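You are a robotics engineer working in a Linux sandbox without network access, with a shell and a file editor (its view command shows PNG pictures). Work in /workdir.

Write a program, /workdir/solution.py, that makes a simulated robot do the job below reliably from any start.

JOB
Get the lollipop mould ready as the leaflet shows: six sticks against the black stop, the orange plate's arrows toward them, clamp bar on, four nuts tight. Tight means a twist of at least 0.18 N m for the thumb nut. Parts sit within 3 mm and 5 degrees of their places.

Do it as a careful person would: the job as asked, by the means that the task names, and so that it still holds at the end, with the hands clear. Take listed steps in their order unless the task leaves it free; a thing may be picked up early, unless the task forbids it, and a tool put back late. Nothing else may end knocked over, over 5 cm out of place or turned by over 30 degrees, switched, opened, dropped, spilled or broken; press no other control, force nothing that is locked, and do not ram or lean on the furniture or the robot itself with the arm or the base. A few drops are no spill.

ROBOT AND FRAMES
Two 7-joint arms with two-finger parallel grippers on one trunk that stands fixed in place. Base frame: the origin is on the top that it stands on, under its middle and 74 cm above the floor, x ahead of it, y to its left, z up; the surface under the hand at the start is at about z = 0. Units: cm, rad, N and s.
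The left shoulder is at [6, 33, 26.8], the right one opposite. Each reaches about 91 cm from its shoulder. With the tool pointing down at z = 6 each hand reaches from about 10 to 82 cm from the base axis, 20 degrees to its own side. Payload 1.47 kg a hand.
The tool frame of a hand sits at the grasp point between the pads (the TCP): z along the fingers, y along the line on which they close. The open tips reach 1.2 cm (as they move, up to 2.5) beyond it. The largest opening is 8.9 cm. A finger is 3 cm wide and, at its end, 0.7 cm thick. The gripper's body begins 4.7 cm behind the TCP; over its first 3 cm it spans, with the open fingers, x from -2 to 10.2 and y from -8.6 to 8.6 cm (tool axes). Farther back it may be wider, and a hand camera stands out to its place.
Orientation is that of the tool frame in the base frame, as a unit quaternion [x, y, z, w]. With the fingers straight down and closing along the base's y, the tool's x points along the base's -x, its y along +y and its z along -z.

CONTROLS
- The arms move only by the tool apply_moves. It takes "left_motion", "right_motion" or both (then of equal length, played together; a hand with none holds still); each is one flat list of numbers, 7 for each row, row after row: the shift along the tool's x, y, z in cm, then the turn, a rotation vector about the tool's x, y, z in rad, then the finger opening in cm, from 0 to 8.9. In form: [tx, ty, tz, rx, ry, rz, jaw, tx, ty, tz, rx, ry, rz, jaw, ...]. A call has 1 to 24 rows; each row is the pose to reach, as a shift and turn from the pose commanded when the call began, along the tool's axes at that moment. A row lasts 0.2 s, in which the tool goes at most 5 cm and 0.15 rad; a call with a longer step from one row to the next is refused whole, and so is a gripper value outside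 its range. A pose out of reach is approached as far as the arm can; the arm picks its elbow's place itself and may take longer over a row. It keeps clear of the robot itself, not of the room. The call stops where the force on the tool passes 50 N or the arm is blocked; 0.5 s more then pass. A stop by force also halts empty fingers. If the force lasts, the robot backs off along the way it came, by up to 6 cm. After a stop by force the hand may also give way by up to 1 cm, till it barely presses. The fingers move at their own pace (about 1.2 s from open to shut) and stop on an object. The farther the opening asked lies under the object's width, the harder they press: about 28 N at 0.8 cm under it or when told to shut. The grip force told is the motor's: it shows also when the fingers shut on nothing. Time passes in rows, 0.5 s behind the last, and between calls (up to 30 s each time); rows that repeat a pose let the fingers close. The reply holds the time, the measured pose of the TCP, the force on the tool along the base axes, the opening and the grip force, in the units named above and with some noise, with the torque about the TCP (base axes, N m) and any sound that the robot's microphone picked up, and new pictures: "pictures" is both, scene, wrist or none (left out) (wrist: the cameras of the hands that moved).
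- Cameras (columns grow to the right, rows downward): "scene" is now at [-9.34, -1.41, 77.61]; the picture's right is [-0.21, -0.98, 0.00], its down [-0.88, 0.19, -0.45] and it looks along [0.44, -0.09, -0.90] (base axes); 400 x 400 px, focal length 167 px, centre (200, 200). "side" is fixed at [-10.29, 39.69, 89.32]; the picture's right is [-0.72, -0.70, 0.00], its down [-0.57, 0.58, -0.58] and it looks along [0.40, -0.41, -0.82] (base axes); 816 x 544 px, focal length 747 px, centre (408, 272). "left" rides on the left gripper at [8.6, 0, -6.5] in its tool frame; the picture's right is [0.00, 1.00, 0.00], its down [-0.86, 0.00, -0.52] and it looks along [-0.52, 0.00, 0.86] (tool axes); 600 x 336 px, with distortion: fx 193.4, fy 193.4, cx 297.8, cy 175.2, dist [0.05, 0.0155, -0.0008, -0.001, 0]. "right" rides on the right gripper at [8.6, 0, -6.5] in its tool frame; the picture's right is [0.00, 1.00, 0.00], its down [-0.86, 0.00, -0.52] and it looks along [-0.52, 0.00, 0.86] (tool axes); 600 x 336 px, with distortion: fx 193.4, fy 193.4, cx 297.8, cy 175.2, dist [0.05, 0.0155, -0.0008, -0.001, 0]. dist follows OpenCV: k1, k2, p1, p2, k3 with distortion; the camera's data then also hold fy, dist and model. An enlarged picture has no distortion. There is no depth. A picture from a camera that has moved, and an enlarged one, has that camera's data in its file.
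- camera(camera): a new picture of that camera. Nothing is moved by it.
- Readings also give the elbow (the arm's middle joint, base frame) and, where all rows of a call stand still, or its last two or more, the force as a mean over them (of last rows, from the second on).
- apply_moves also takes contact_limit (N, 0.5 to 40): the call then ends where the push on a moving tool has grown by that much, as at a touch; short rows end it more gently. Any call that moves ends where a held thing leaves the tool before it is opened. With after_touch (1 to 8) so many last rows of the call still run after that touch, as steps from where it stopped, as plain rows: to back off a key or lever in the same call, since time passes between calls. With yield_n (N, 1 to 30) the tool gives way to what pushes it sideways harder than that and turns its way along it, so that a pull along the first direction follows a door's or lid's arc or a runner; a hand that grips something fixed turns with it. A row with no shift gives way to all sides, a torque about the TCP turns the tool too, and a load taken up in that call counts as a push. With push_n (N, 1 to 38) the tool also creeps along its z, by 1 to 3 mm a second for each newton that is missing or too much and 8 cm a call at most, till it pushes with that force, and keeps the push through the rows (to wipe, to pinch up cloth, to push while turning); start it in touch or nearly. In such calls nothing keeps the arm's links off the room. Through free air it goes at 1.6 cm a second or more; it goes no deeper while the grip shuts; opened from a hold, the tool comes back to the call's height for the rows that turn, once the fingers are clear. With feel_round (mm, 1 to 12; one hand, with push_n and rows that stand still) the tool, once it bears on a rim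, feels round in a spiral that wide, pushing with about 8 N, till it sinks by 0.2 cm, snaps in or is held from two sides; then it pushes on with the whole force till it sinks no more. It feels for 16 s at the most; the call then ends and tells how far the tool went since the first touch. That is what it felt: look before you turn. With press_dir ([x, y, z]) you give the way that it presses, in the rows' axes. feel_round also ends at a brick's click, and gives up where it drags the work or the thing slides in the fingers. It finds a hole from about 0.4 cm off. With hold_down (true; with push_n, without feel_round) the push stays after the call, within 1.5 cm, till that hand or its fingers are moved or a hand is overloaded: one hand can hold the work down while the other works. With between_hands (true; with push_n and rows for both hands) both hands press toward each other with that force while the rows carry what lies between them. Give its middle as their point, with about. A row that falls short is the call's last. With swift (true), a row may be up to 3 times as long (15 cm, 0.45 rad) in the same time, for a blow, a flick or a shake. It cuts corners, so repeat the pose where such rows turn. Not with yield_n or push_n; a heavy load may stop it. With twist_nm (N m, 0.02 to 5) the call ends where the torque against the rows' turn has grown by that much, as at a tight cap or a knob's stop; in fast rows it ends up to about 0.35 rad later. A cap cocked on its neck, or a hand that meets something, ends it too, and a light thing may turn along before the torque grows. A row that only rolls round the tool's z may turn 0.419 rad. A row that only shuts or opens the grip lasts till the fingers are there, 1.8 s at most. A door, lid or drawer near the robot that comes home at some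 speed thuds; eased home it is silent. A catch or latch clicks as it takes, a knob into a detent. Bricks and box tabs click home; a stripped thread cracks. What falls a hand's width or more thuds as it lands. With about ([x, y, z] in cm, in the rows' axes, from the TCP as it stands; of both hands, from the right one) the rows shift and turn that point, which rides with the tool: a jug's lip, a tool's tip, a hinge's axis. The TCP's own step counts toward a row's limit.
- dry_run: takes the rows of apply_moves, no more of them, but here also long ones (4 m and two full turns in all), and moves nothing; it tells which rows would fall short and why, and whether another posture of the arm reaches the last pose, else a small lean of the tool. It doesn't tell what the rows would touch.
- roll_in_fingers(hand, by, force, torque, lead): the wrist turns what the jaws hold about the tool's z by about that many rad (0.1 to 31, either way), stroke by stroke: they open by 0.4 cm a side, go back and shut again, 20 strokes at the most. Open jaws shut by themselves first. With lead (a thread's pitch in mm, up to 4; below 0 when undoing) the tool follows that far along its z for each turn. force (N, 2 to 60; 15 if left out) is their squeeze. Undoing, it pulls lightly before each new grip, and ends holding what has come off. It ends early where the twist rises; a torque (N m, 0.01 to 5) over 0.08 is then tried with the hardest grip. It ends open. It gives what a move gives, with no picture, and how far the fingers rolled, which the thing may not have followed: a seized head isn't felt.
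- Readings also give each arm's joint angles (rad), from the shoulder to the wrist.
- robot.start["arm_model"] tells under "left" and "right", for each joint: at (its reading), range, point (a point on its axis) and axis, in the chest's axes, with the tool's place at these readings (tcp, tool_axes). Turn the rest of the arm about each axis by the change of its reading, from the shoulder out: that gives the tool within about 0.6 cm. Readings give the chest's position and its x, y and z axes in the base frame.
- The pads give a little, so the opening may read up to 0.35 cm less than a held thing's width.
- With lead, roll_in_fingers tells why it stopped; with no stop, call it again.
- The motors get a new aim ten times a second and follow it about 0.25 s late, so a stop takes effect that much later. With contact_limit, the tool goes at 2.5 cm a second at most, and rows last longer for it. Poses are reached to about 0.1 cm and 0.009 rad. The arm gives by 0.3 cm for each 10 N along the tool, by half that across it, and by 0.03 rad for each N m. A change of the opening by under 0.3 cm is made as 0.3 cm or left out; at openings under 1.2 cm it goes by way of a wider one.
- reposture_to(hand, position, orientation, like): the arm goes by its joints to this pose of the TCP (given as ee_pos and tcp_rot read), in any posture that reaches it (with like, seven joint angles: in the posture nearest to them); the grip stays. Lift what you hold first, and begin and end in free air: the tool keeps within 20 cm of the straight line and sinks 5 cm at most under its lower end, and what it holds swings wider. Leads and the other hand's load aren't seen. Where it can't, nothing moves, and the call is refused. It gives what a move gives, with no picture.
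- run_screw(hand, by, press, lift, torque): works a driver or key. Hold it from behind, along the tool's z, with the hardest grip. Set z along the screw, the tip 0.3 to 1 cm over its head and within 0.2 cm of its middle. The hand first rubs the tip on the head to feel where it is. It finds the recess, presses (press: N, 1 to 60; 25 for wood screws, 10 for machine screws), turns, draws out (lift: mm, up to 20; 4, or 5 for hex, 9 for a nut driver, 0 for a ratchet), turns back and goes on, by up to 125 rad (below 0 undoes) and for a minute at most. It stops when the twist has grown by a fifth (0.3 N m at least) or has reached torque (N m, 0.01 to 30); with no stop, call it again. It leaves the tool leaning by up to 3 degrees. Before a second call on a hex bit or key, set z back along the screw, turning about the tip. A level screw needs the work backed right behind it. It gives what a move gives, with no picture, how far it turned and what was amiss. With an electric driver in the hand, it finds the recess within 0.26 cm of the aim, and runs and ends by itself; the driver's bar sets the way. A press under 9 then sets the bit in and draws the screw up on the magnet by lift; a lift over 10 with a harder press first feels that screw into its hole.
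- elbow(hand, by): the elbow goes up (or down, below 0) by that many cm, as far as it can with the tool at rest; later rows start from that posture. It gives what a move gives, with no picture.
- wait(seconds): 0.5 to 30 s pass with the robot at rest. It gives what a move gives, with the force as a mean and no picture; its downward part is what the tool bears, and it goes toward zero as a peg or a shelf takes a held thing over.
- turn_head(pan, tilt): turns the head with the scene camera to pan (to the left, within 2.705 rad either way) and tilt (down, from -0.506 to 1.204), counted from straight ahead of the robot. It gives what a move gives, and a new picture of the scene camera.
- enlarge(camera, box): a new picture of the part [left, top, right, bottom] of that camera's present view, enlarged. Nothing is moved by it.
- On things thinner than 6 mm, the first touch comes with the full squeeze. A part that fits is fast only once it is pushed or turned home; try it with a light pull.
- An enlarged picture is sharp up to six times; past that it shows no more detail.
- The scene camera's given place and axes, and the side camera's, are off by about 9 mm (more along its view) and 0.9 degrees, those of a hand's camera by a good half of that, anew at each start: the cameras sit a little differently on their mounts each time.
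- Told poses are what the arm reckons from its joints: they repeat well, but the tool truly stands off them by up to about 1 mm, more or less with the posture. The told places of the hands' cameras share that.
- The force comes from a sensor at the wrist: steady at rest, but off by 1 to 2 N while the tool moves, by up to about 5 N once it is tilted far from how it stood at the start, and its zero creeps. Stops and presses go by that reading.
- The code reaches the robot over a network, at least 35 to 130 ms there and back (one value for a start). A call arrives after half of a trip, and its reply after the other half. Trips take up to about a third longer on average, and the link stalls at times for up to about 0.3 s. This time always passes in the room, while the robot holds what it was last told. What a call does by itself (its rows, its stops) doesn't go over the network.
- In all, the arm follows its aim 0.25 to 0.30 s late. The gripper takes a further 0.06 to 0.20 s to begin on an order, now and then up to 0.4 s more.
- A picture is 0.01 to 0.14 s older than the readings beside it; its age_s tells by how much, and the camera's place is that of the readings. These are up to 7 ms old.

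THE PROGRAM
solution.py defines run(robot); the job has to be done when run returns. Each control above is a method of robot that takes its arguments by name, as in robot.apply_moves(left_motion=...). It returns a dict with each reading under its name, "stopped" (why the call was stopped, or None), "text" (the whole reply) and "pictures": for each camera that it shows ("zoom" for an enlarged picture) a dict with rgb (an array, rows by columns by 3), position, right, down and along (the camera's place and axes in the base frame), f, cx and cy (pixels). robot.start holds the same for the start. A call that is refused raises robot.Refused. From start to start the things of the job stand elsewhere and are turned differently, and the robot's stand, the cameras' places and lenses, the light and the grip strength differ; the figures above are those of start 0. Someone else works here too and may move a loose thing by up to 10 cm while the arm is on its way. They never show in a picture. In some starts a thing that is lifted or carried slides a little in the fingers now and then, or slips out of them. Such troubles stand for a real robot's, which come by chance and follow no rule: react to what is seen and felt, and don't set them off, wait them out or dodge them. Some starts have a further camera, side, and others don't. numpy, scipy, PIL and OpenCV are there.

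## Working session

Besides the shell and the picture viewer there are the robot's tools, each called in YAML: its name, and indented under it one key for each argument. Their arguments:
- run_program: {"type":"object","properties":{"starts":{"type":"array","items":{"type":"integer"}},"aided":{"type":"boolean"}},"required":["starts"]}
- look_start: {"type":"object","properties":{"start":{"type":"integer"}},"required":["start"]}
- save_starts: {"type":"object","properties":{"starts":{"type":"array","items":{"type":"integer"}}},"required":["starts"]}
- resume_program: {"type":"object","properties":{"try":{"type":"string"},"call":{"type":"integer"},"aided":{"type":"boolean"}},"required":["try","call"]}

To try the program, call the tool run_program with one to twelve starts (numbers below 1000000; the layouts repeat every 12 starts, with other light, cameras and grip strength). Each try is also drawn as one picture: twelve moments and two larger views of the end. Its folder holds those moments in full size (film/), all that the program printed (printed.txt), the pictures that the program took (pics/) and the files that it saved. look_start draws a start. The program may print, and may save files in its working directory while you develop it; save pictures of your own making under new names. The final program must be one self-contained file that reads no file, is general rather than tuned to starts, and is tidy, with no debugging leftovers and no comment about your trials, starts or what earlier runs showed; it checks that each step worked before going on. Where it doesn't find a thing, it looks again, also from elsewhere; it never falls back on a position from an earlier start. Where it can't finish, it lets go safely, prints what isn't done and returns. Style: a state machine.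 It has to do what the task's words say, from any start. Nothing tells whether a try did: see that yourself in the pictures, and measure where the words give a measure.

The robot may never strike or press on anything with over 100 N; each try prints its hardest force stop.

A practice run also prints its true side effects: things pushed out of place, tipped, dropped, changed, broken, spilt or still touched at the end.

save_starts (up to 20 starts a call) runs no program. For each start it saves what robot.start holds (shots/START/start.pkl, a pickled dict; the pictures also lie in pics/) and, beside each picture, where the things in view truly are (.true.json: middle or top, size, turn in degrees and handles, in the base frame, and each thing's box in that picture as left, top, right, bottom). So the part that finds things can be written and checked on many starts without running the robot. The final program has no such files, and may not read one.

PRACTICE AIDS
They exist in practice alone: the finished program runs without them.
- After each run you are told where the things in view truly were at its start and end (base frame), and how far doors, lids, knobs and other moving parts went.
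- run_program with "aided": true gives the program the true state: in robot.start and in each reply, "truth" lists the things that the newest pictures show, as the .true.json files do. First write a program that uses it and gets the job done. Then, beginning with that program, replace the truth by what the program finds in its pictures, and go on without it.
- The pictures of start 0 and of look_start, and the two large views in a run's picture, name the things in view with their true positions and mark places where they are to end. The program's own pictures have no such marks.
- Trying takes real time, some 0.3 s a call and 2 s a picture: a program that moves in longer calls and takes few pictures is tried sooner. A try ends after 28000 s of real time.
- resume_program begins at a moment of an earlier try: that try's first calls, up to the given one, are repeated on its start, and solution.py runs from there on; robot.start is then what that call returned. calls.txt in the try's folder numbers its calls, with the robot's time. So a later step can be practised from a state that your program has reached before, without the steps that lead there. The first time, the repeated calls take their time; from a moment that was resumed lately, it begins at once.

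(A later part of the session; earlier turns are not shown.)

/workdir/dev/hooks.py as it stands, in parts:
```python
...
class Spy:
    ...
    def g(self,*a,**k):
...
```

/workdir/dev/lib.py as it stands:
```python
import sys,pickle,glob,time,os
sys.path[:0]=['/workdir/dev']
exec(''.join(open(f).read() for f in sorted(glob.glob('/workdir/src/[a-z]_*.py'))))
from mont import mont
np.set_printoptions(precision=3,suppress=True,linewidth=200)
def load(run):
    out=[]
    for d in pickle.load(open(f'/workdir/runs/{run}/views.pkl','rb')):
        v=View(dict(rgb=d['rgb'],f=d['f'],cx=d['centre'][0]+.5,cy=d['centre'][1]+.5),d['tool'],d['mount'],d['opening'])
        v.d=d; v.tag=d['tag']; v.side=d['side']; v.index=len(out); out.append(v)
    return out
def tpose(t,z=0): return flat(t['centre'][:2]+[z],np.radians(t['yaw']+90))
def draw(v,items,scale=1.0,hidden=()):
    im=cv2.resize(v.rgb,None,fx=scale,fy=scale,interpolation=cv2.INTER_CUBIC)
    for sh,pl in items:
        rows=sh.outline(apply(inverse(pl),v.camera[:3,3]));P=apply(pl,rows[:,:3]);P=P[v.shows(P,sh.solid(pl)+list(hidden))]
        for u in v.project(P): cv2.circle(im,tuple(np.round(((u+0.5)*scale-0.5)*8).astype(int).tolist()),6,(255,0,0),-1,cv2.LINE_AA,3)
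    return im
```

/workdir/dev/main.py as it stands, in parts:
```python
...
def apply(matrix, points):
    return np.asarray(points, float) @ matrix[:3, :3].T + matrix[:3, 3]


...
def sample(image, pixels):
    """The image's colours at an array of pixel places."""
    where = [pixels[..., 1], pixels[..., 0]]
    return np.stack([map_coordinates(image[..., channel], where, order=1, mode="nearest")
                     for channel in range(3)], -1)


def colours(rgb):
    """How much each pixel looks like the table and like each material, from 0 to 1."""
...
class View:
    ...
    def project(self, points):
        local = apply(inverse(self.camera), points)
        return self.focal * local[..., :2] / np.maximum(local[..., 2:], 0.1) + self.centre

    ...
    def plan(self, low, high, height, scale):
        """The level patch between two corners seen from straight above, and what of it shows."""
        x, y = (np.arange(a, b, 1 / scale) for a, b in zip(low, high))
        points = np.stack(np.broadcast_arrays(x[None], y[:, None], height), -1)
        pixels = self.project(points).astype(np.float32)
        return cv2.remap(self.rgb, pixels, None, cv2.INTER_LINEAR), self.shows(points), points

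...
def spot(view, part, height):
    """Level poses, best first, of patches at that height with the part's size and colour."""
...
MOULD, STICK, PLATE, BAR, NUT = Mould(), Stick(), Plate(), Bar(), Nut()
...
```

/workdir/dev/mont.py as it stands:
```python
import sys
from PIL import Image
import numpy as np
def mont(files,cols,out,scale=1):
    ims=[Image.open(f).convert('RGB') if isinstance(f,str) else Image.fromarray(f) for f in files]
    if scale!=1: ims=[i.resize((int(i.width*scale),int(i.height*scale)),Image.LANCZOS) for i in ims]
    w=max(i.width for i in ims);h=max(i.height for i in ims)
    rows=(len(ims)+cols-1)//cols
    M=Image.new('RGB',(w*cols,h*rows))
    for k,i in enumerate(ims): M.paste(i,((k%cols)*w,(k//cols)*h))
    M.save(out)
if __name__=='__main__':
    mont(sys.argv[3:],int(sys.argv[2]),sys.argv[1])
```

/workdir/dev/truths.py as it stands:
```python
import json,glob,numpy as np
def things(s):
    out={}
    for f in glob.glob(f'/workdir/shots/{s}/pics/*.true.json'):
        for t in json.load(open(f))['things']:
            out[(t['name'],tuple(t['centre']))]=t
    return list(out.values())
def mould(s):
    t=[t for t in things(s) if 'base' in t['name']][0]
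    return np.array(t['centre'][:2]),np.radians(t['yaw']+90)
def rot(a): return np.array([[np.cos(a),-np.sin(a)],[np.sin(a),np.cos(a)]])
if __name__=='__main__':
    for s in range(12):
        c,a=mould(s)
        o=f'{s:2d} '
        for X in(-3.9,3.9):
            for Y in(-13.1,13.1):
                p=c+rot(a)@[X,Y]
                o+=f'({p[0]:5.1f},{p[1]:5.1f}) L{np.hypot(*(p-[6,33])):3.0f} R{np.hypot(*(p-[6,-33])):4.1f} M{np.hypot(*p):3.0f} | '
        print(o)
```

```bash
cd /workdir/dev && cat > v5.py <<'EOF'
from lib import *
V=load('010_start24')
ims=[]
for i in(6,22):
    v=V[i]; rgb,sh,_=v.plan((22,-6),(48,32),1.9,6); c=colours(rgb)
    ims+=[v.rgb,np.hstack([cv2.resize(x,None,fx=1.4,fy=1.4) for x in(rgb,(np.dstack([c['white'],c['pale'],c['any']])*255).astype(np.uint8))])]
    print([ (p[:2,3].round(1)) for p in spot(v,STICK,1.9)])
    y=int((13.5+6)*6); print(rgb[y-4:y+5,int((34.3-22)*6)].tolist(), np.median(rgb[c['any']<0.1],0))
mont(ims,2,'m1.png')
EOF
python3 v5.py; cd ..; grep -n -B6 "TROUBLE" runs/010_start24/trace.txt | cut -c1-220 | head -12;  grep -n -B6 "TROUBLE.*stopped" runs/010_start31/trace.txt | cut -c1-260 | head -12
```

```text
[]
[[99, 87, 64], [91, 84, 64], [106, 108, 98], [171, 185, 186], [198, 216, 219], [164, 175, 172], [81, 81, 69], [88, 78, 60], [92, 81, 59]] [52. 90. 79.]
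[array([34.3, 13.5]), array([33.2, 20.7]), array([33.7, 17. ]), array([32.5, 24.2]), array([35., 10.]), array([35.3,  6.4])]
[[72, 56, 37], [72, 59, 43], [96, 90, 80], [137, 137, 131], [165, 166, 160], [166, 164, 155], [94, 84, 70], [77, 61, 43], [78, 62, 41]] [52. 81. 67.]
106-75 120.4 apply L5 [32.41,24.12,3.79] y-170.1 l0.00 w1.95 g0.0 F[0.0,-0.5,0.1] T[0.09,0.01,0.01] q[0.3,-0.2,0.0,2.9,0.0,0.4,0.5] 
107-76 121.8 apply L1 [32.41,24.12,3.78] y-170.1 l0.00 w0.49 g22.3 F[-0.1,-0.5,0.0] T[0.08,-0.01,0.01] q[0.3,-0.2,0.0,2.9,0.0,0.4,0.5] 
108-77 122.8 apply L2 [32.36,24.1,8.59] y-170.1 l0.00 w0.0 g10.3 F[0.2,-0.5,-0.1] T[0.09,0.05,0.0] q[0.3,-0.4,0.0,2.9,0.0,0.6,0.5] 
109-== stick 1:carry t=123 call=77
110-78 122.8 dry_r every row is in reach
111-79 123.4 apply L14 [32.48,23.95,8.63] y-170.1 l0.00 w0.0 g19.6 F[0.0,-0.6,0.0] T[0.09,0.01,0.01] q[0.3,-0.4,0.0,2.9,0.0,0.6,0.5] stopped in row 1 (left hand): the held thing left the tool; the commanded pose is now t
112:   # TROUBLE carry the left hand was stopped on its way
--
233-163 244.8 apply L1 [17.48,-14.63,3.85] y88.4 l-0.00 w1.35 g0.0 F[0.5,-0.1,0.7] T[0.08,-0.01,0.0] q[1.5,0.4,-0.2,2.2,0.1,0.6,-0.3] 
234-164 246.0 apply L3 [17.49,-14.57,12.04] y88.5 l-0.00 w1.39 g0.2 F[-0.2,0.0,-0.1] T[0.04,-0.02,0.01] q[1.5,0.2,-0.2,2.1,0.0,0.8,-0.3] 
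235-== stick 2:inspect t=246 call=164
236-165 246.0 enlar [144, 63, 451, 235] view46
183-105 131.3 apply L5 [38.54,22.44,3.85] y8.5 l0.00 w2.05 g0.1 F[-0.3,0.2,0.2] T[-0.03,-0.05,0.02] q[0.3,-0.0,-0.0,2.7,0.0,0.4,-2.7] 
184-106 132.7 apply L1 [38.54,22.44,3.85] y8.5 l0.00 w0.48 g25.9 F[-0.1,0.1,0.1] T[-0.01,-0.02,0.01] q[0.3,-0.0,-0.0,2.7,0.0,0.4,-2.7] 
185-107 133.7 apply L2 [38.49,22.47,8.62] y8.5 l-0.00 w0.26 g0.7 F[0.0,0.3,0.3] T[-0.04,-0.01,0.02] q[0.3,-0.2,-0.0,2.7,-0.0,0.6,-2.7] 
186-== stick 2:carry t=134 call=107
187-108 133.7 dry_r every row is in reach
188-109 134.5 apply L12 [38.94,20.43,8.53] y13.7 l0.00 w0.0 g22.9 F[0.0,0.3,0.3] T[-0.04,-0.02,0.0] q[0.4,-0.1,0.0,2.7,0.0,0.6,-2.5] stopped in row 1 (left hand): the held thing left the tool; the commanded pose is now the measured one
189:   # TROUBLE carry the left hand was stopped on its way
```

View /workdir/dev/m1.png

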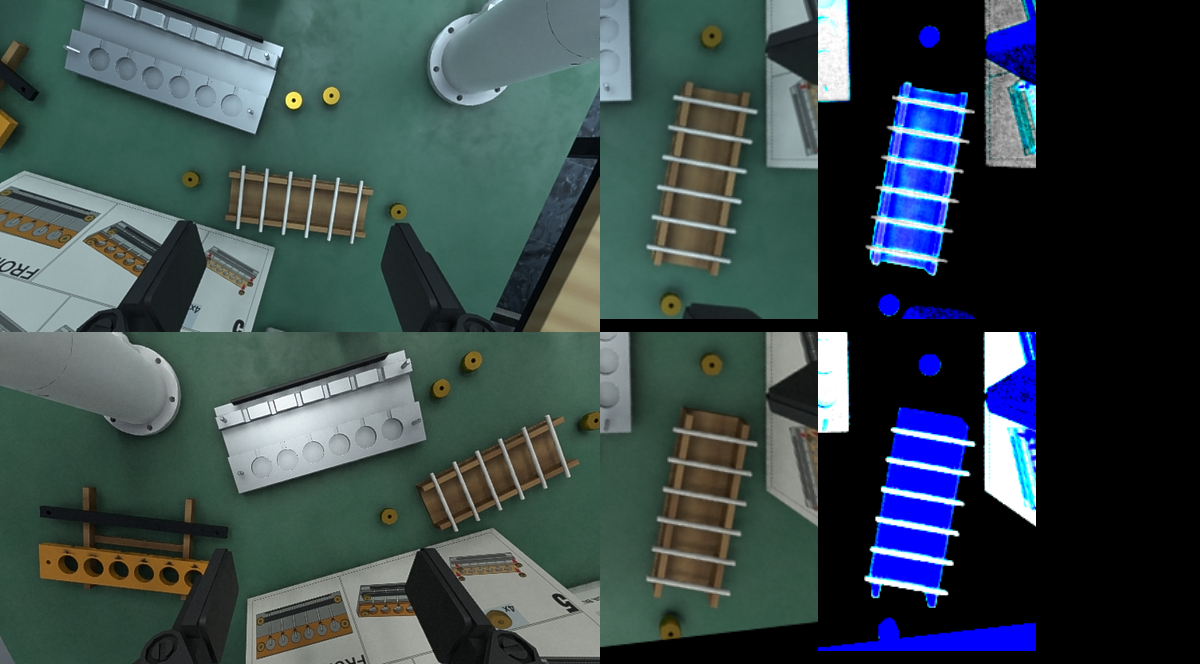

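```bash
cd /workdir/dev && cat > v6.py <<'EOF'
from lib import *
from truths import things
for run in [f'009_start{s}' for s in range(12,24)]+['010_start24','010_start31','010_start34']:
    V=load(run); s=int(run.split('start')[1]); T=things(s%12); M=tpose([t for t in T if 'mould base' in t['name']][0]); o=f'{s} '
    for side in('left','right'):
        C=[v for v in V if 'calib' in v.tag and v.side==side]
        if not C: continue
        v=C[0]; g=np.median(sample(v.rgb.astype(float),v.project(apply(M,[(-1,y,1) for y in np.linspace(-10,10,20)]))),0)
        t=np.median(sample(v.rgb.astype(float),v.project(apply(M,[(-9,y,0) for y in np.linspace(-10,10,20)]))),0)
        o+=f"| mould {g[0]/g[1]:.2f} {g[2]/g[1]:.2f} G{g[1]:.0f} table {t[0]/t[1]:.2f} {t[2]/t[1]:.2f} G{t[1]:.0f} ratio {t[0]/t[1]/g[0]*g[1]:.2f} {t[2]/t[1]/g[2]*g[1]:.2f}"
    print(o)
EOF
python3 v6.py; cd ..; sed -n 113,150p runs/010_start24/trace.txt | grep -v "dry_r\|enlar" | cut -c1-330
```

```text
12 | mould 0.93 1.04 G180 table 0.70 0.88 G116 ratio 0.75 0.84| mould 0.94 1.03 G150 table 0.70 0.86 G95 ratio 0.74 0.84
13 | mould 0.95 1.02 G162 table 0.71 0.85 G101 ratio 0.75 0.84| mould 0.96 0.99 G150 table 0.71 0.82 G96 ratio 0.74 0.82
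14 | mould 0.98 0.98 G150 table 0.72 0.80 G96 ratio 0.73 0.82| mould 0.99 0.96 G183 table 0.73 0.79 G112 ratio 0.74 0.82
15 | mould 1.03 0.99 G178 table 0.77 0.82 G113 ratio 0.75 0.83| mould 0.96 1.06 G175 table 0.71 0.89 G111 ratio 0.74 0.84
16 | mould 0.96 0.99 G134 table 0.72 0.82 G83 ratio 0.75 0.83| mould 0.91 1.03 G133 table 0.67 0.85 G87 ratio 0.74 0.83
17 | mould 0.98 1.00 G142 table 0.75 0.85 G82 ratio 0.77 0.85| mould 0.97 1.03 G141 table 0.75 0.88 G77 ratio 0.78 0.85
18 | mould 0.99 1.01 G137 table 0.75 0.84 G86 ratio 0.76 0.82| mould 0.94 1.02 G141 table 0.73 0.86 G88 ratio 0.77 0.84
19 | mould 0.94 1.02 G154 table 0.71 0.84 G101 ratio 0.75 0.83| mould 0.97 0.99 G148 table 0.72 0.83 G91 ratio 0.74 0.83
20 | mould 0.95 1.01 G125 table 0.75 0.85 G70 ratio 0.78 0.85| mould 0.96 0.95 G126 table 0.73 0.79 G80 ratio 0.76 0.83
21 | mould 0.96 0.96 G141 table 0.74 0.80 G87 ratio 0.77 0.83| mould 0.98 0.96 G157 table 0.75 0.80 G99 ratio 0.76 0.83
22 | mould 0.94 1.05 G165 table 0.71 0.88 G106 ratio 0.75 0.84| mould 0.92 1.05 G145 table 0.68 0.88 G91 ratio 0.74 0.83
23 | mould 0.98 1.00 G141 table 0.73 0.83 G89 ratio 0.74 0.83| mould 0.89 1.07 G126 table 0.67 0.89 G82 ratio 0.75 0.83
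24 | mould 0.84 1.08 G135 table 0.63 0.92 G85 ratio 0.75 0.85| mould 0.94 1.03 G148 table 0.70 0.86 G96 ratio 0.75 0.84
31 | mould 0.96 1.00 G152 table 0.72 0.84 G96 ratio 0.75 0.84
34 | mould 1.02 0.97 G158 table 0.76 0.81 G100 ratio 0.75 0.83
== stick 1:recover t=123 call=79
80 124.6 apply L1 [32.48,23.94,8.63] y-170.1 l0.00 w1.39 g0.1 F[-0.1,-0.6,-0.1] T[0.09,-0.01,0.01] q[0.3,-0.4,0.0,2.9,0.0,0.6,0.5] 
81 125.5 apply L1 [32.43,23.94,12.02] y-170.1 l0.00 w1.39 g0.1 F[-0.1,-0.5,0.0] T[0.09,0.0,0.0] q[0.3,-0.5,0.0,2.9,0.0,0.8,0.5] 
== stick 1:find t=126 call=81
== stick 1:survey t=126 call=81
82 127.3 apply L1 [32.45,23.94,12.01] y-170.1 l0.00 w8.84 g0.1 F[0.0,-0.4,0.0] T[0.07,0.0,0.0] q[0.3,-0.5,0.0,2.8,0.0,0.8,0.5] 
83 131.3 repos L0 [29.99,14.01,27.0] y17.3 l0.40 w8.84 g0.0 F[0.1,-0.7,0.2] T[0.13,0.0,-0.06] q[0.7,-0.4,-0.2,2.3,0.2,1.5,-2.4] 
86 132.6 apply L2 [23.96,7.97,27.03] y17.1 l0.40 w8.84 g0.0 F[0.1,-0.5,0.3] T[0.1,0.02,-0.04] q[0.7,-0.4,-0.0,2.3,0.3,1.5,-2.2] 
88 137.8 repos L0 [29.94,42.03,26.99] y28.7 l0.40 w8.84 g0.1 F[0.0,-0.4,0.5] T[0.09,-0.01,-0.03] q[0.4,-0.6,-0.7,2.3,-0.2,1.7,-2.7] 
91 139.0 apply L2 [24.0,35.97,26.96] y28.7 l0.40 w8.84 g0.1 F[-0.1,-0.4,0.4] T[0.08,-0.01,-0.03] q[0.4,-0.8,-0.5,2.5,-0.1,1.7,-2.6] 
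93 144.8 repos L0 [24.12,-3.91,26.98] y0.2 l0.40 w8.84 g0.1 F[-0.4,-0.4,0.1] T[0.08,-0.06,-0.02] q[1.1,-0.0,-0.1,2.0,0.3,1.5,-2.3] 
96 146.0 apply L2 [17.86,-10.02,27.02] y-0.0 l0.40 w8.84 g0.1 F[-0.4,-0.4,0.1] T[0.08,-0.05,-0.02] q[1.2,0.0,-0.0,1.9,0.4,1.4,-2.1] 
98 153.1 repos L0 [32.05,24.01,26.96] y85.7 l0.40 w8.84 g0.0 F[0.7,0.0,0.4] T[0.04,0.11,-0.05] q[-0.3,-0.8,0.2,2.6,0.5,1.4,-1.9] 
101 154.2 apply L2 [26.02,17.94,26.99] y86.2 l0.40 w8.84 g0.1 F[0.7,0.1,0.4] T[0.03,0.14,-0.07] q[-0.2,-1.0,0.3,2.7,0.7,1.5,-1.7] 
103 163.8 repos L0 [30.02,-4.05,27.04] y-80.0 l0.40 w8.84 g0.0 F[-1.5,-0.8,-0.4] T[0.13,-0.19,-0.06] q[1.9,0.3,-1.0,1.6,0.1,1.7,2.6] 
106 164.9 apply L2 [24.0,-9.92,26.97] y-80.3 l0.40 w8.84 g0.0 F[-1.2,-0.9,-0.1] T[0.13,-0.2,-0.05] q[1.9,0.5,-0.9,1.5,0.2,1.7,2.7] 
108 172.5 repos L0 [37.98,26.17,24.8] y174.2 l-0.01 w8.84 g0.0 F[-0.3,-0.5,0.0] T[0.09,-0.05,0.01] q[0.2,-0.5,0.0,2.4,0.0,1.2,0.1] 
109 176.1 repos L0 [32.01,50.0,27.07] y80.2 l0.40 w8.84 g0.1 F[0.7,-0.2,0.5] T[0.09,0.11,-0.06] q[-0.6,-0.3,-0.2,2.2,0.2,1.5,-2.5] 
112 177.3 apply L2 [25.99,43.98,26.88] y80.4 l0.40 w8.84 g0.1 F[0.3,0.1,0.3] T[0.03,0.08,-0.05] q[-0.6,-0.6,-0.1,2.5,0.2,1.6,-2.4] 
   # found []
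```

```bash
cd /workdir && ls src dev && wc -l src/*.py && cat src/a_geometry.py src/b_kinematics.py
```

```text
dev:
b0.png
b1.png
b2.png
efit.py
fit0.py
fit1.pkl
fit1.py
fit2.pkl
fit2.py
grid.py
hooks.py
kin0.py
kin1.py
kin2.py
kin3.py
lib.py
m1.png
m2.png
m3.png
main.py
mk.sh
mock.py
mont.py
mounts.pkl
o1.txt
o2.txt
ortho.py
scenes.png
showlog.py
summ.py
t_collect.py
t_dev.py
t_none.py
truths.py
v1.py
v2.py
v3.py
v4.py
v5.py
v6.py
xlib.py

src:
a_geometry.py
b_kinematics.py
c_vision.py
d_parts.py
e_arm.py
f_driver.py
g_job.py
   92 src/a_geometry.py
   98 src/b_kinematics.py
  309 src/c_vision.py
  143 src/d_parts.py
  250 src/e_arm.py
  107 src/f_driver.py
  376 src/g_job.py
 1375 total
"""Gets the lollipop mould ready: six sticks, the orange plate, the clamp bar, four tight nuts.

Lengths are in cm and angles in rad.  A pose is a 4 x 4 matrix in the robot's base frame.
"""
import cv2
import numpy as np
from scipy.ndimage import gaussian_filter1d, map_coordinates, maximum_filter1d
from scipy.optimize import least_squares
from scipy.spatial.transform import Rotation


class Trouble(Exception):
    """A step did not work out."""


# ------------------------------------------------------------------------------------ geometry

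def pose(place=(0, 0, 0), turn=(0, 0, 0)):
    matrix = np.eye(4)
    matrix[:3, :3] = cv2.Rodrigues(np.array(turn, float))[0]
    matrix[:3, 3] = place
    return matrix


def flat(place, yaw):
    return pose(place, (0, 0, yaw))


def shifted(matrix, by):
    return pose(by) @ matrix


def raised(matrix, by):
    return shifted(matrix, (0, 0, by))


def inverse(matrix):
    return np.linalg.inv(matrix)


def apply(matrix, points):
    return np.asarray(points, float) @ matrix[:3, :3].T + matrix[:3, 3]


def turn_of(matrix):
    return Rotation.from_matrix(matrix[..., :3, :3]).as_rotvec()


def yaw_of(matrix):
    """The heading of a pose, taken from its y axis."""
    return np.arctan2(-matrix[0, 1], matrix[1, 1])


def level(matrix):
    return flat(matrix[:3, 3], yaw_of(matrix))


def spun(matrix, yaw):
    return matrix @ flat((0, 0, 0), yaw)


def gap(a, b):
    return np.linalg.norm(a[:3, 3] - b[:3, 3])


def angle_between(a, b):
    return np.linalg.norm(turn_of(inverse(a) @ b))


def wrap(angle):
    return (angle + np.pi) % (2 * np.pi) - np.pi


def unit(vectors):
    return vectors / (np.linalg.norm(vectors, axis=-1, keepdims=True) + 1e-12)


def downward(place, yaw, lean=0.0):
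    """A tool pose with the fingers down, leaning about the line on which they close."""
    return flat(place, yaw) @ pose(turn=(0, np.pi + lean, 0))


def lean_of(tool):
    upright = inverse(level(tool)) @ tool
    return np.arctan2(-upright[0, 2], -upright[2, 2])


def segment_distance(points, a, b):
    along = b - a
    share = np.sum((points - a) * along, -1) / np.sum(along * along, -1)
    return np.linalg.norm(points - a - np.clip(share, 0, 1)[..., None] * along, axis=-1)

# ---------------------------------------------------------------------------------- kinematics

# Balls (x, y, z, radius in the tool frame) that cover the hand, its camera and the wrist.
HAND_BALLS = np.array([[8.6, 0, -7.4, 2.9], [5, 0, -12, 2.5], [0, 3.5, -5, 3], [0, -3.5, -5, 3],
                       [0, 2, -9, 3.8], [0, -2, -9, 3.8], [0, 0, -14, 4.2], [0, 0, -19, 4.2],
                       [0, 0, -25, 4.8]])
CAMERA_FOOT = np.array([9.9, 0, -5.7, 1])
NEAR_ZONE = 40.0        # Tall things stand farther out than this, and farther than the work.
MAST = [((0, 0, 0), (0, 0, 8), 6.0), ((0, 0, 10), (-11, 0, 78), 3.5)]


class Chain:
    """The joints of one arm; every method takes many postures at once."""

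    def __init__(self, model, chest):
        self.zero = np.array(model["at"])
        self.axes = unit(np.array(model["axis"]))
        self.points = np.array(model["point"]) + chest
        self.tool = pose(np.array(model["tcp"]) + chest,
                         turn_of(np.array(model["tool_axes"]).T))
        self.low, self.high = np.array(model["range"]).T
        self.shoulder = self.points[0]
        self.sense = self.axes[0, 2]

    def forward(self, q):
        """The joints' axes, points on them, and the tool's pose."""
        frame = np.tile(np.eye(4), (len(q), 1, 1))
        step = frame.copy()
        axes, points = [], []
        for axis, point, angle in zip(self.axes, self.points, (q - self.zero).T):
            axes.append(frame[:, :3, :3] @ axis)
            points.append(frame[:, :3, :3] @ point + frame[:, :3, 3])
            step[:, :3, :3] = Rotation.from_rotvec(angle[:, None] * axis).as_matrix()
            step[:, :3, 3] = point - step[:, :3, :3] @ point
            frame = frame @ step
        return np.stack(axes, 1), np.stack(points, 1), frame @ self.tool

    def solve(self, goals, q, rounds=30):
        """Postures near q that put the tool at the goals, and which of them really do."""
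        for _ in range(rounds):
            axes, points, tools = self.forward(q)
            error = np.c_[(goals - tools)[:, :3, 3] / 30,
                          turn_of(goals[:, :3, :3] @ tools[:, :3, :3].transpose(0, 2, 1))]
            levers = np.cross(axes, tools[:, None, :3, 3] - points) / 30
            columns = np.concatenate([levers, axes], -1)
            ease = 0.5 * (np.clip(q, self.low + 0.3, self.high - 0.3) - q)
            wanted = error - np.einsum("nji,nj->ni", columns, ease)
            gram = columns.transpose(0, 2, 1) @ columns + 1e-4 * np.eye(6)
            change = ease + (columns @ np.linalg.solve(gram, wanted[..., None]))[..., 0]
            q = q + change / np.maximum(1, np.abs(change).max(1, keepdims=True) / 0.4)
        return q, np.linalg.norm(error, axis=1) < 0.005

    def bearing(self, place):
        return np.arctan2(place[1] - self.shoulder[1], place[0] - self.shoulder[0])

    def seed(self, goal, swing):
        """A rough posture for the goal, with the elbow swung to one side."""
        bearing = self.bearing(goal[:3, 3])
        roll = wrap(np.pi - self.sense * (yaw_of(goal) - bearing))
        return [self.sense * bearing - swing, -0.3, swing, 2.3, 0, 1.0, roll]

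    def trunk(self, axes):
        """Capsules (end, end, radius) for the column and for the motor beside the shoulder."""
        return [(self.shoulder * (1, 1, 0), self.shoulder, 5.0),
                (self.shoulder, self.shoulder + 8 * self.sense * axes[..., 1:2, :], 5.5)]

    def links(self, q):
        """Capsules that cover the arm in one posture."""
        axes, points, tools = self.forward(q[None])
        shoulder, elbow, wrist = points[0, [0, 3, 4]]
        return self.trunk(axes[0]) + [(shoulder, elbow, 6.0), (elbow, wrist, 6.0),
                                      (wrist, tools[0, :3, 3], 8.0)]

    def clearance(self, q, capsules, load, ends=None):
        """How far hand, load and forearm stay from the capsules, their trunk and the back row.

        The back row is taken to leave room round the tool, or else round the ends of its way.
        """
        axes, points, tools = self.forward(q)
        own = np.vstack([HAND_BALLS, *load])
        hand = np.einsum("nij,kj->nki", tools[:, :3, :3], own[:, :3]) + tools[:, None, :3, 3]
        elbow, wrist = points[:, 3:4], points[:, 4:5]
        balls = np.concatenate([hand, wrist, (elbow + wrist) / 2, elbow], 1)
        radii = np.r_[own[:, 3], 5.0, 6.0, 7.0]
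        gaps = [segment_distance(balls, np.array(a, float), np.array(b, float)) - radius - radii
                for a, b, radius in capsules]
        for a, b, radius in self.trunk(axes) + [(self.shoulder, points[:, 2:3], 5.0)]:
            gaps.append(segment_distance(balls[:, :-2], a, b) - radius - radii[:-2])
        limit = NEAR_ZONE
        for end in [tools[:, None, :3, 3]] if ends is None else ends:
            aside = np.maximum(np.abs(balls[..., 1] - end[..., 1]) - 15, 0)
            limit = np.maximum(limit, end[..., 0] + 5 - 0.5 * aside)
        limit = np.where(np.abs(balls[..., 1]) > 40, limit + 8, limit) + 0.45 * balls[..., 2]
        return np.concatenate(gaps + [limit - balls[..., 0] - radii], 1).min(1)

    def slack(self, q):
        return np.minimum(q - self.low, self.high - q).min(1)
```

```bash
cd /workdir && cat src/c_vision.py
```

```text
# -------------------------------------------------------------------------------------- vision

def told_camera(picture):
    axes = np.array([picture["right"], picture["down"], picture["along"]]).T
    return pose(picture["position"], turn_of(axes))


def fingertip(opening):
    """How far the fingertips stand beyond the TCP."""
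    return np.interp(opening, [0, 2, 3, 4.5, 6, 7.5, 8.9], [2.45, 2.54, 2.52, 2.39, 2.14, 1.76, 1.22])


def ramp(value, zero, one):
    return np.clip((value - zero) / (one - zero), 0, 1)


def sample(image, pixels):
    """The image's colours at an array of pixel places."""
    where = [pixels[..., 1], pixels[..., 0]]
    return np.stack([map_coordinates(image[..., channel], where, order=1, mode="nearest")
                     for channel in range(3)], -1)


def colours(rgb):
    """How much each pixel looks like the table and like each material, from 0 to 1."""
    red, green, blue = np.moveaxis(rgb.astype(np.float32), -1, 0)
    table = ramp((green - red) / (green + 10), 0.07, 0.14) * ramp(green / (blue + 1), 0.92, 1.0)
    light = np.median(green[table > 0.9]) if (table > 0.9).sum() > 200 else np.median(green) + 1
    warm = (red - blue) / (red + blue + 20)
    yellow = (green - blue) / (np.abs(red - blue) + 1)
    neutral = (1 - table) * ramp(warm, 0.22, 0.12)
    return {"any": 1 - table,
            "pale": neutral * ramp(green / light, 0.6, 0.9),
            "white": neutral * ramp(red / light, 0.9, 1.4),
            "black": neutral * ramp(green / light, 0.75, 0.55),
            "orange": ramp(warm, 0.35, 0.5) * ramp(yellow, 0.75, 0.65),
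            "brass": ramp(warm, 0.25, 0.4) * ramp(yellow, 0.56, 0.66)}


class View:
    """An enlarged picture of a hand's camera, with the tool's pose at that time."""

    def __init__(self, picture, tool, mount, opening):
        self.rgb, self.focal = picture["rgb"], picture["f"]
        self.centre = np.array([picture["cx"], picture["cy"]]) - 0.5
        self.size = np.array(self.rgb.shape[1::-1])
        self.tool, self.mount, self.opening = tool, mount, opening
        self.tone = cv2.GaussianBlur(self.rgb.astype(np.float32) / 255, (0, 0), 0.8)
        tip, inner = fingertip(opening), opening / 2 - 0.1
        self.screens = [(tool, (-4, -6, -15), (4, 6, -4.3))]
        for side in (-1, 1):
            for thickness, end in ((1.1, tip + 0.1), (3.0, tip - 2.6)):
                y = sorted([side * inner, side * (inner + thickness)])
                self.screens.append((tool, (-1.7, y[0], -5), (1.7, y[1], end)))

    @property
    def camera(self):
        return self.tool @ self.mount

    def project(self, points):
        local = apply(inverse(self.camera), points)
        return self.focal * local[..., :2] / np.maximum(local[..., 2:], 0.1) + self.centre

    def shows(self, points, boxes=()):
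        """Which points lie in the picture, with no finger or box (pose, low, high) before them."""
        pixels = self.project(points)
        shown = np.all((pixels > 3) & (pixels < self.size - 4), -1)
        for frame, low, high in [*self.screens, *boxes]:
            eye = apply(inverse(frame), self.camera[:3, 3])
            rays = apply(inverse(frame), points) - eye + 1e-9
            a, b = (np.array(low) - eye) / rays, (np.array(high) - eye) / rays
            enter, leave = np.minimum(a, b).max(-1), np.maximum(a, b).min(-1)
            shown &= ~((enter < np.minimum(leave, 0.995) - 0.002) & (leave > 0))
        return shown

    def plan(self, low, high, height, scale):
        """The level patch between two corners seen from straight above, and what of it shows."""
        x, y = (np.arange(a, b, 1 / scale) for a, b in zip(low, high))
        points = np.stack(np.broadcast_arrays(x[None], y[:, None], height), -1)
        pixels = self.project(points).astype(np.float32)
        return cv2.remap(self.rgb, pixels, None, cv2.INTER_LINEAR), self.shows(points), points

    def edge_strength(self, pixels, normals, reach):
        """Contrast across each normal, at every half pixel out to the reach."""
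        steps = np.arange(-reach - 0.5, reach + 0.6, 0.5)
        across = pixels[:, None] + steps[None, :, None] * normals[:, None]
        sideways = normals[:, None, ::-1] * (-1, 1)
        tones = np.mean([sample(self.tone, across + k * sideways) for k in (-1.5, 0, 1.5)], 0)
        brightness = tones.mean((1, 2))[:, None] + 0.02
        return np.linalg.norm(tones[:, 2:] - tones[:, :-2], axis=-1) / (2 * np.sqrt(brightness))


def line(a, b, spacing=0.5):
    """Edge samples: rows of a point and the edge's direction there."""
    a, b = np.array(a, float), np.array(b, float)
    count = max(2, round(np.linalg.norm(b - a) / spacing))
    shares = (np.arange(count)[:, None] + 0.5) / count
    return np.c_[a + (b - a) * shares, np.tile(unit(b - a), (count, 1))]


def circle(centre, radius, count, span=np.pi):
    angles = span * (2 * (np.arange(count) + 0.5) / count - 1)
    out = np.c_[np.cos(angles), np.sin(angles), 0 * angles]
    return np.c_[np.array(centre) + radius * out, np.cross((0, 0, 1), out)]


def rectangle(x, y, z, spacings=(0.25, 0.6)):
    return np.vstack([line((x[0], end, z), (x[1], end, z), spacings[0]) for end in y]
                     + [line((side, y[0], z), (side, y[1], z), spacings[1]) for side in x])


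def moved(rows, by):
    return np.c_[apply(by, rows[:, :3]), rows[:, 3:] @ by[:3, :3].T]


class Shape:
    """What a rigid thing looks like: fixed edges, round rods, and boxes that hide things."""

    def __init__(self, edges, rods=(), boxes=()):
        self.edges, self.rods, self.boxes = np.vstack(edges), list(rods), list(boxes)

    def joined(self, other, place):
        return Shape([self.edges, moved(other.edges, place)],
                     self.rods + [(moved(axis, place), radius) for axis, radius in other.rods],
                     self.boxes + other.solid(place))

    def outline(self, eye):
        """The edges, with the rods' outlines as they are seen from the eye."""
        rows = [self.edges]
        for axis, radius in self.rods:
            side = np.cross(axis[:, 3:], eye - axis[:, :3])
            lift = np.minimum(radius / np.linalg.norm(side, axis=1, keepdims=True), 1)
            toward = lift * np.cross(unit(side), axis[:, 3:])
            aside = np.sqrt(1 - lift ** 2) * unit(side)
            rows += [np.c_[axis[:, :3] + radius * (toward + sign * aside), axis[:, 3:]]
                     for sign in (-1, 1)]
        return np.vstack(rows)

    def solid(self, place):
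        return [(place @ frame, low, high) for frame, low, high in self.boxes]


class Fit:
    """Moves a shape, within a spread of its guessed pose, onto the edges in some views.

    The spread is the doubt in x, y, z and in the turns about them, in the shape's own axes.
    The support is the share of the visible outline that ends up on an edge.
    """

    def __init__(self, shape, guess, spread, views, hidden_by=()):
        self.shape, self.views, self.hidden_by = shape, views, list(hidden_by)
        self.guess, self.spread = guess, np.array(spread) + 1e-6
        self.change, self.support = np.zeros(6), 0.0
        for share in (1, 0.5, 0.25):
            self.search(share)
        for reach in (4, 3, 2, 2):
            self.polish(reach)

    @property
    def place(self):
        return self.guess @ pose(self.change[:3], self.change[3:])

    def samples(self, view):
        """The visible outline: its points, their normals in the picture, and how they shift."""
        place = self.place
        relative = inverse(view.camera) @ place
        rows = self.shape.outline(inverse(relative)[:3, 3])
        rows = rows[view.shows(apply(place, rows[:, :3]), self.shape.solid(place) + self.hidden_by)]
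        points, directions = np.split(moved(rows, relative), 2, 1)
        plane = np.cross(points, directions)
        plane /= np.linalg.norm(plane[:, :2], axis=1, keepdims=True)
        slope = view.focal * plane / points[:, 2:] @ relative[:3, :3]
        return (apply(place, rows[:, :3]), plane[:, :2], np.c_[slope, np.cross(rows[:, :3], slope)])

    def probe(self, reach=None, share=1):
        """The contrast across every sample, out to the reach or as far as the spread may take it."""
        found = [self.samples(view) for view in self.views]
        shifts = np.vstack([entry[2] for entry in found])
        if reach is None:
            sway = np.linalg.norm(shifts * self.spread * share, axis=1)
            reach = int(np.clip(1.3 * np.percentile(np.r_[sway, 0], 90), 2, 80))
        strength = np.vstack([view.edge_strength(view.project(points), normals, reach)
                              for view, (points, normals, _) in zip(self.views, found)])
        return strength, shifts, reach

    def search(self, share):
        """Tries many changes at once and keeps the one that puts most samples on edges."""
        strength, shifts, reach = self.probe(share=share)
        if reach <= 2 or len(strength) < 10:
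            return
        merit = maximum_filter1d(strength / (strength + 0.04), 1 + 2 * (reach // 5), axis=1)
        merit = gaussian_filter1d(merit, 1 + reach / 6, axis=1)
        tries = np.random.default_rng(0).uniform(-1, 1, (3000, 6)) * self.spread * share
        tries[0] = 0
        columns = np.clip(np.rint(2 * (tries @ shifts.T + reach)), 0, 4 * reach).astype(int)
        self.change += tries[np.argmax(merit[np.arange(len(merit)), columns].mean(1))]

    def polish(self, reach):
        """Robust least squares on the nearest clear edge of each sample."""
        strength, shifts, _ = self.probe(reach)
        self.support = 0.0
        if len(strength) < 10:
            return
        steps = np.linspace(-reach, reach, strength.shape[1])
        best = 1 + np.argmax((strength * np.exp(-0.5 * (steps / reach) ** 2))[:, 1:-1], 1)
        before, peak, after = (strength[np.arange(len(best)), best + k] for k in (-1, 0, 1))
        bend = np.minimum(before - 2 * peak + after, -1e-9)
        offsets = steps[best] + 0.5 * np.clip(0.5 * (before - after) / bend, -1, 1)
        clear = ramp(peak, 0.01, 0.025) * (np.abs(offsets) < reach - 0.1)
        step = np.zeros(6)
        for _ in range(6):
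            weights = clear / (1 + ((offsets - shifts @ step) / (reach / 4)) ** 2)
            normal = shifts.T @ (weights[:, None] * shifts) + np.diag(self.spread ** -2)
            step = np.linalg.solve(normal, shifts.T @ (weights * offsets)
                                   - self.change * self.spread ** -2)
        self.change += step
        self.support = np.mean(clear * ramp(np.abs(offsets - shifts @ step), 1.5, 0.7))


def true_mount(fits, told):
    """The camera's pose on the hand and the mould's pose that agree with all single-view fits."""
    sights = []
    for fit in fits:
        view = fit.views[0]
        points = fit.samples(view)[0][::4]
        sights.append((view.tool, apply(inverse(fit.place), points),
                       unit(apply(inverse(view.camera), points))))
    guess = flat((*fits[0].place[:2, 3], 0), yaw_of(fits[0].place))
    spread = np.array([0.6, 0.6, 1, 0.01, 0.01, 0.01, 9, 9, 0.05, 0.002, 0.002, 1])

    def poses(x):
        return told @ pose(x[:3], x[3:6]), guess @ pose(x[6:9], x[9:])

    def misfit(x):
        mount, place = poses(x)
        errors = [unit(apply(inverse(tool @ mount) @ place, points)) - rays
                  for tool, points, rays in sights]
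        return np.r_[np.vstack(errors).ravel() / 0.005, x / spread]

    result = least_squares(misfit, np.zeros(12), x_scale=spread)
    return (*poses(result.x), 0.005 * np.sqrt(np.mean(result.fun[:-12] ** 2)))


def best_fit(shape, guess, usual, unusual, views, hidden_by=()):
    """The fit within the usual spread, unless one within the unusual spread is clearly better."""
    fit = Fit(shape, guess, usual, views, hidden_by)
    if fit.support > 0.9:
        return fit
    other = Fit(shape, guess, unusual, views, hidden_by)
    return other if other.support > fit.support + 0.1 else fit


def spot(view, part, height):
    """Level poses, best first, of patches at that height with the part's size and colour."""
    width, length = part.size
    scale = 3 if length > 20 else 6
    reach = 1.5 * (view.camera[2, 3] - height)
    middle = view.tool[:2, 3]
    rgb, shown, points = view.plan(np.maximum(middle - reach, (-10, -80)),
                                   np.minimum(middle + reach, (62, 80)), height, scale)
    looks = colours(rgb)
    inside = (looks[part.colour] * shown).astype(np.float32)
    around = np.max([inside, looks["pale"], ~shown], 0).astype(np.float32)
    half = int(scale * (np.hypot(width, length) / 2 + 1.5))
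    grid = np.stack(np.meshgrid(*[np.arange(-half, half + 1) / scale] * 2), -1)
    best, best_yaw = np.zeros(inside.shape), np.zeros(inside.shape)
    for yaw in np.radians(np.arange(-90, 90, 3 if width != length else 180)):
        local = np.abs(grid @ flat((0, 0, 0), yaw)[:2, :2])
        beyond = ((local - (width / 2, length / 2)).max(-1) if width != length
                  else np.linalg.norm(local, axis=-1) - width / 2)
        core = ramp(beyond, 0.5 / scale, -0.5 / scale)
        ring = (beyond > 0.3) & (beyond < 1.5)
        score = (cv2.filter2D(inside, -1, core / core.sum(), borderType=cv2.BORDER_CONSTANT)
                 - cv2.filter2D(around, -1, ring / ring.sum()))
        best_yaw[score > best] = yaw
        best = np.maximum(best, score)
    places = []
    while best.max() > part.least_score and len(places) < 12:
        peak = np.unravel_index(np.argmax(best), best.shape)
        places.append(flat(points[peak], best_yaw[peak]))
        local = np.abs(apply(inverse(places[-1]), points)[..., :2])
        best[(local < 0.8 * np.array(part.size) + 0.5).all(-1)] = 0
    return places


def sightings(views, part):
    """Fits of the part wherever two views agree that it lies on or just above the table."""
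    eyes = [view.camera[:3, 3] for view in views]
    first, second = (spot(view, part, part.rest_height + part.middle) for view in views)
    found = []
    for a in first:
        for b in second:
            rays = np.c_[a[:3, 3] - eyes[0], eyes[1] - b[:3, 3]]
            shares = np.linalg.lstsq(rays, eyes[1] - eyes[0], rcond=None)[0]
            miss = np.linalg.norm(eyes[0] + rays @ shares - eyes[1])
            place = eyes[0] + shares[0] * rays[:, 0] - (0, 0, part.middle)
            if (miss > 0.5 + part.size[1] / 20 or not -3 < place[2] < 6
                    or abs(np.sin(yaw_of(a) - yaw_of(b))) > 0.15):
                continue
            height = np.clip(place[2], 0, part.rest_height + 1)
            place = eyes[0] + rays[:, 0] * (height + part.middle - eyes[0][2]) / rays[2, 0]
            guess = flat((*place[:2], height), yaw_of(a))
            fit = max((best_fit(part, spun(guess, turn), part.spread(1.2, 1.2),
                                part.spread(1.2, 2, tilt=0.2), views) for turn in part.sides),
                      key=lambda fit: fit.support)
            if fit.support > 0.55 and all(gap(fit.place, other.place) > 1 for other in found):
                found.append(fit)
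    return found
```

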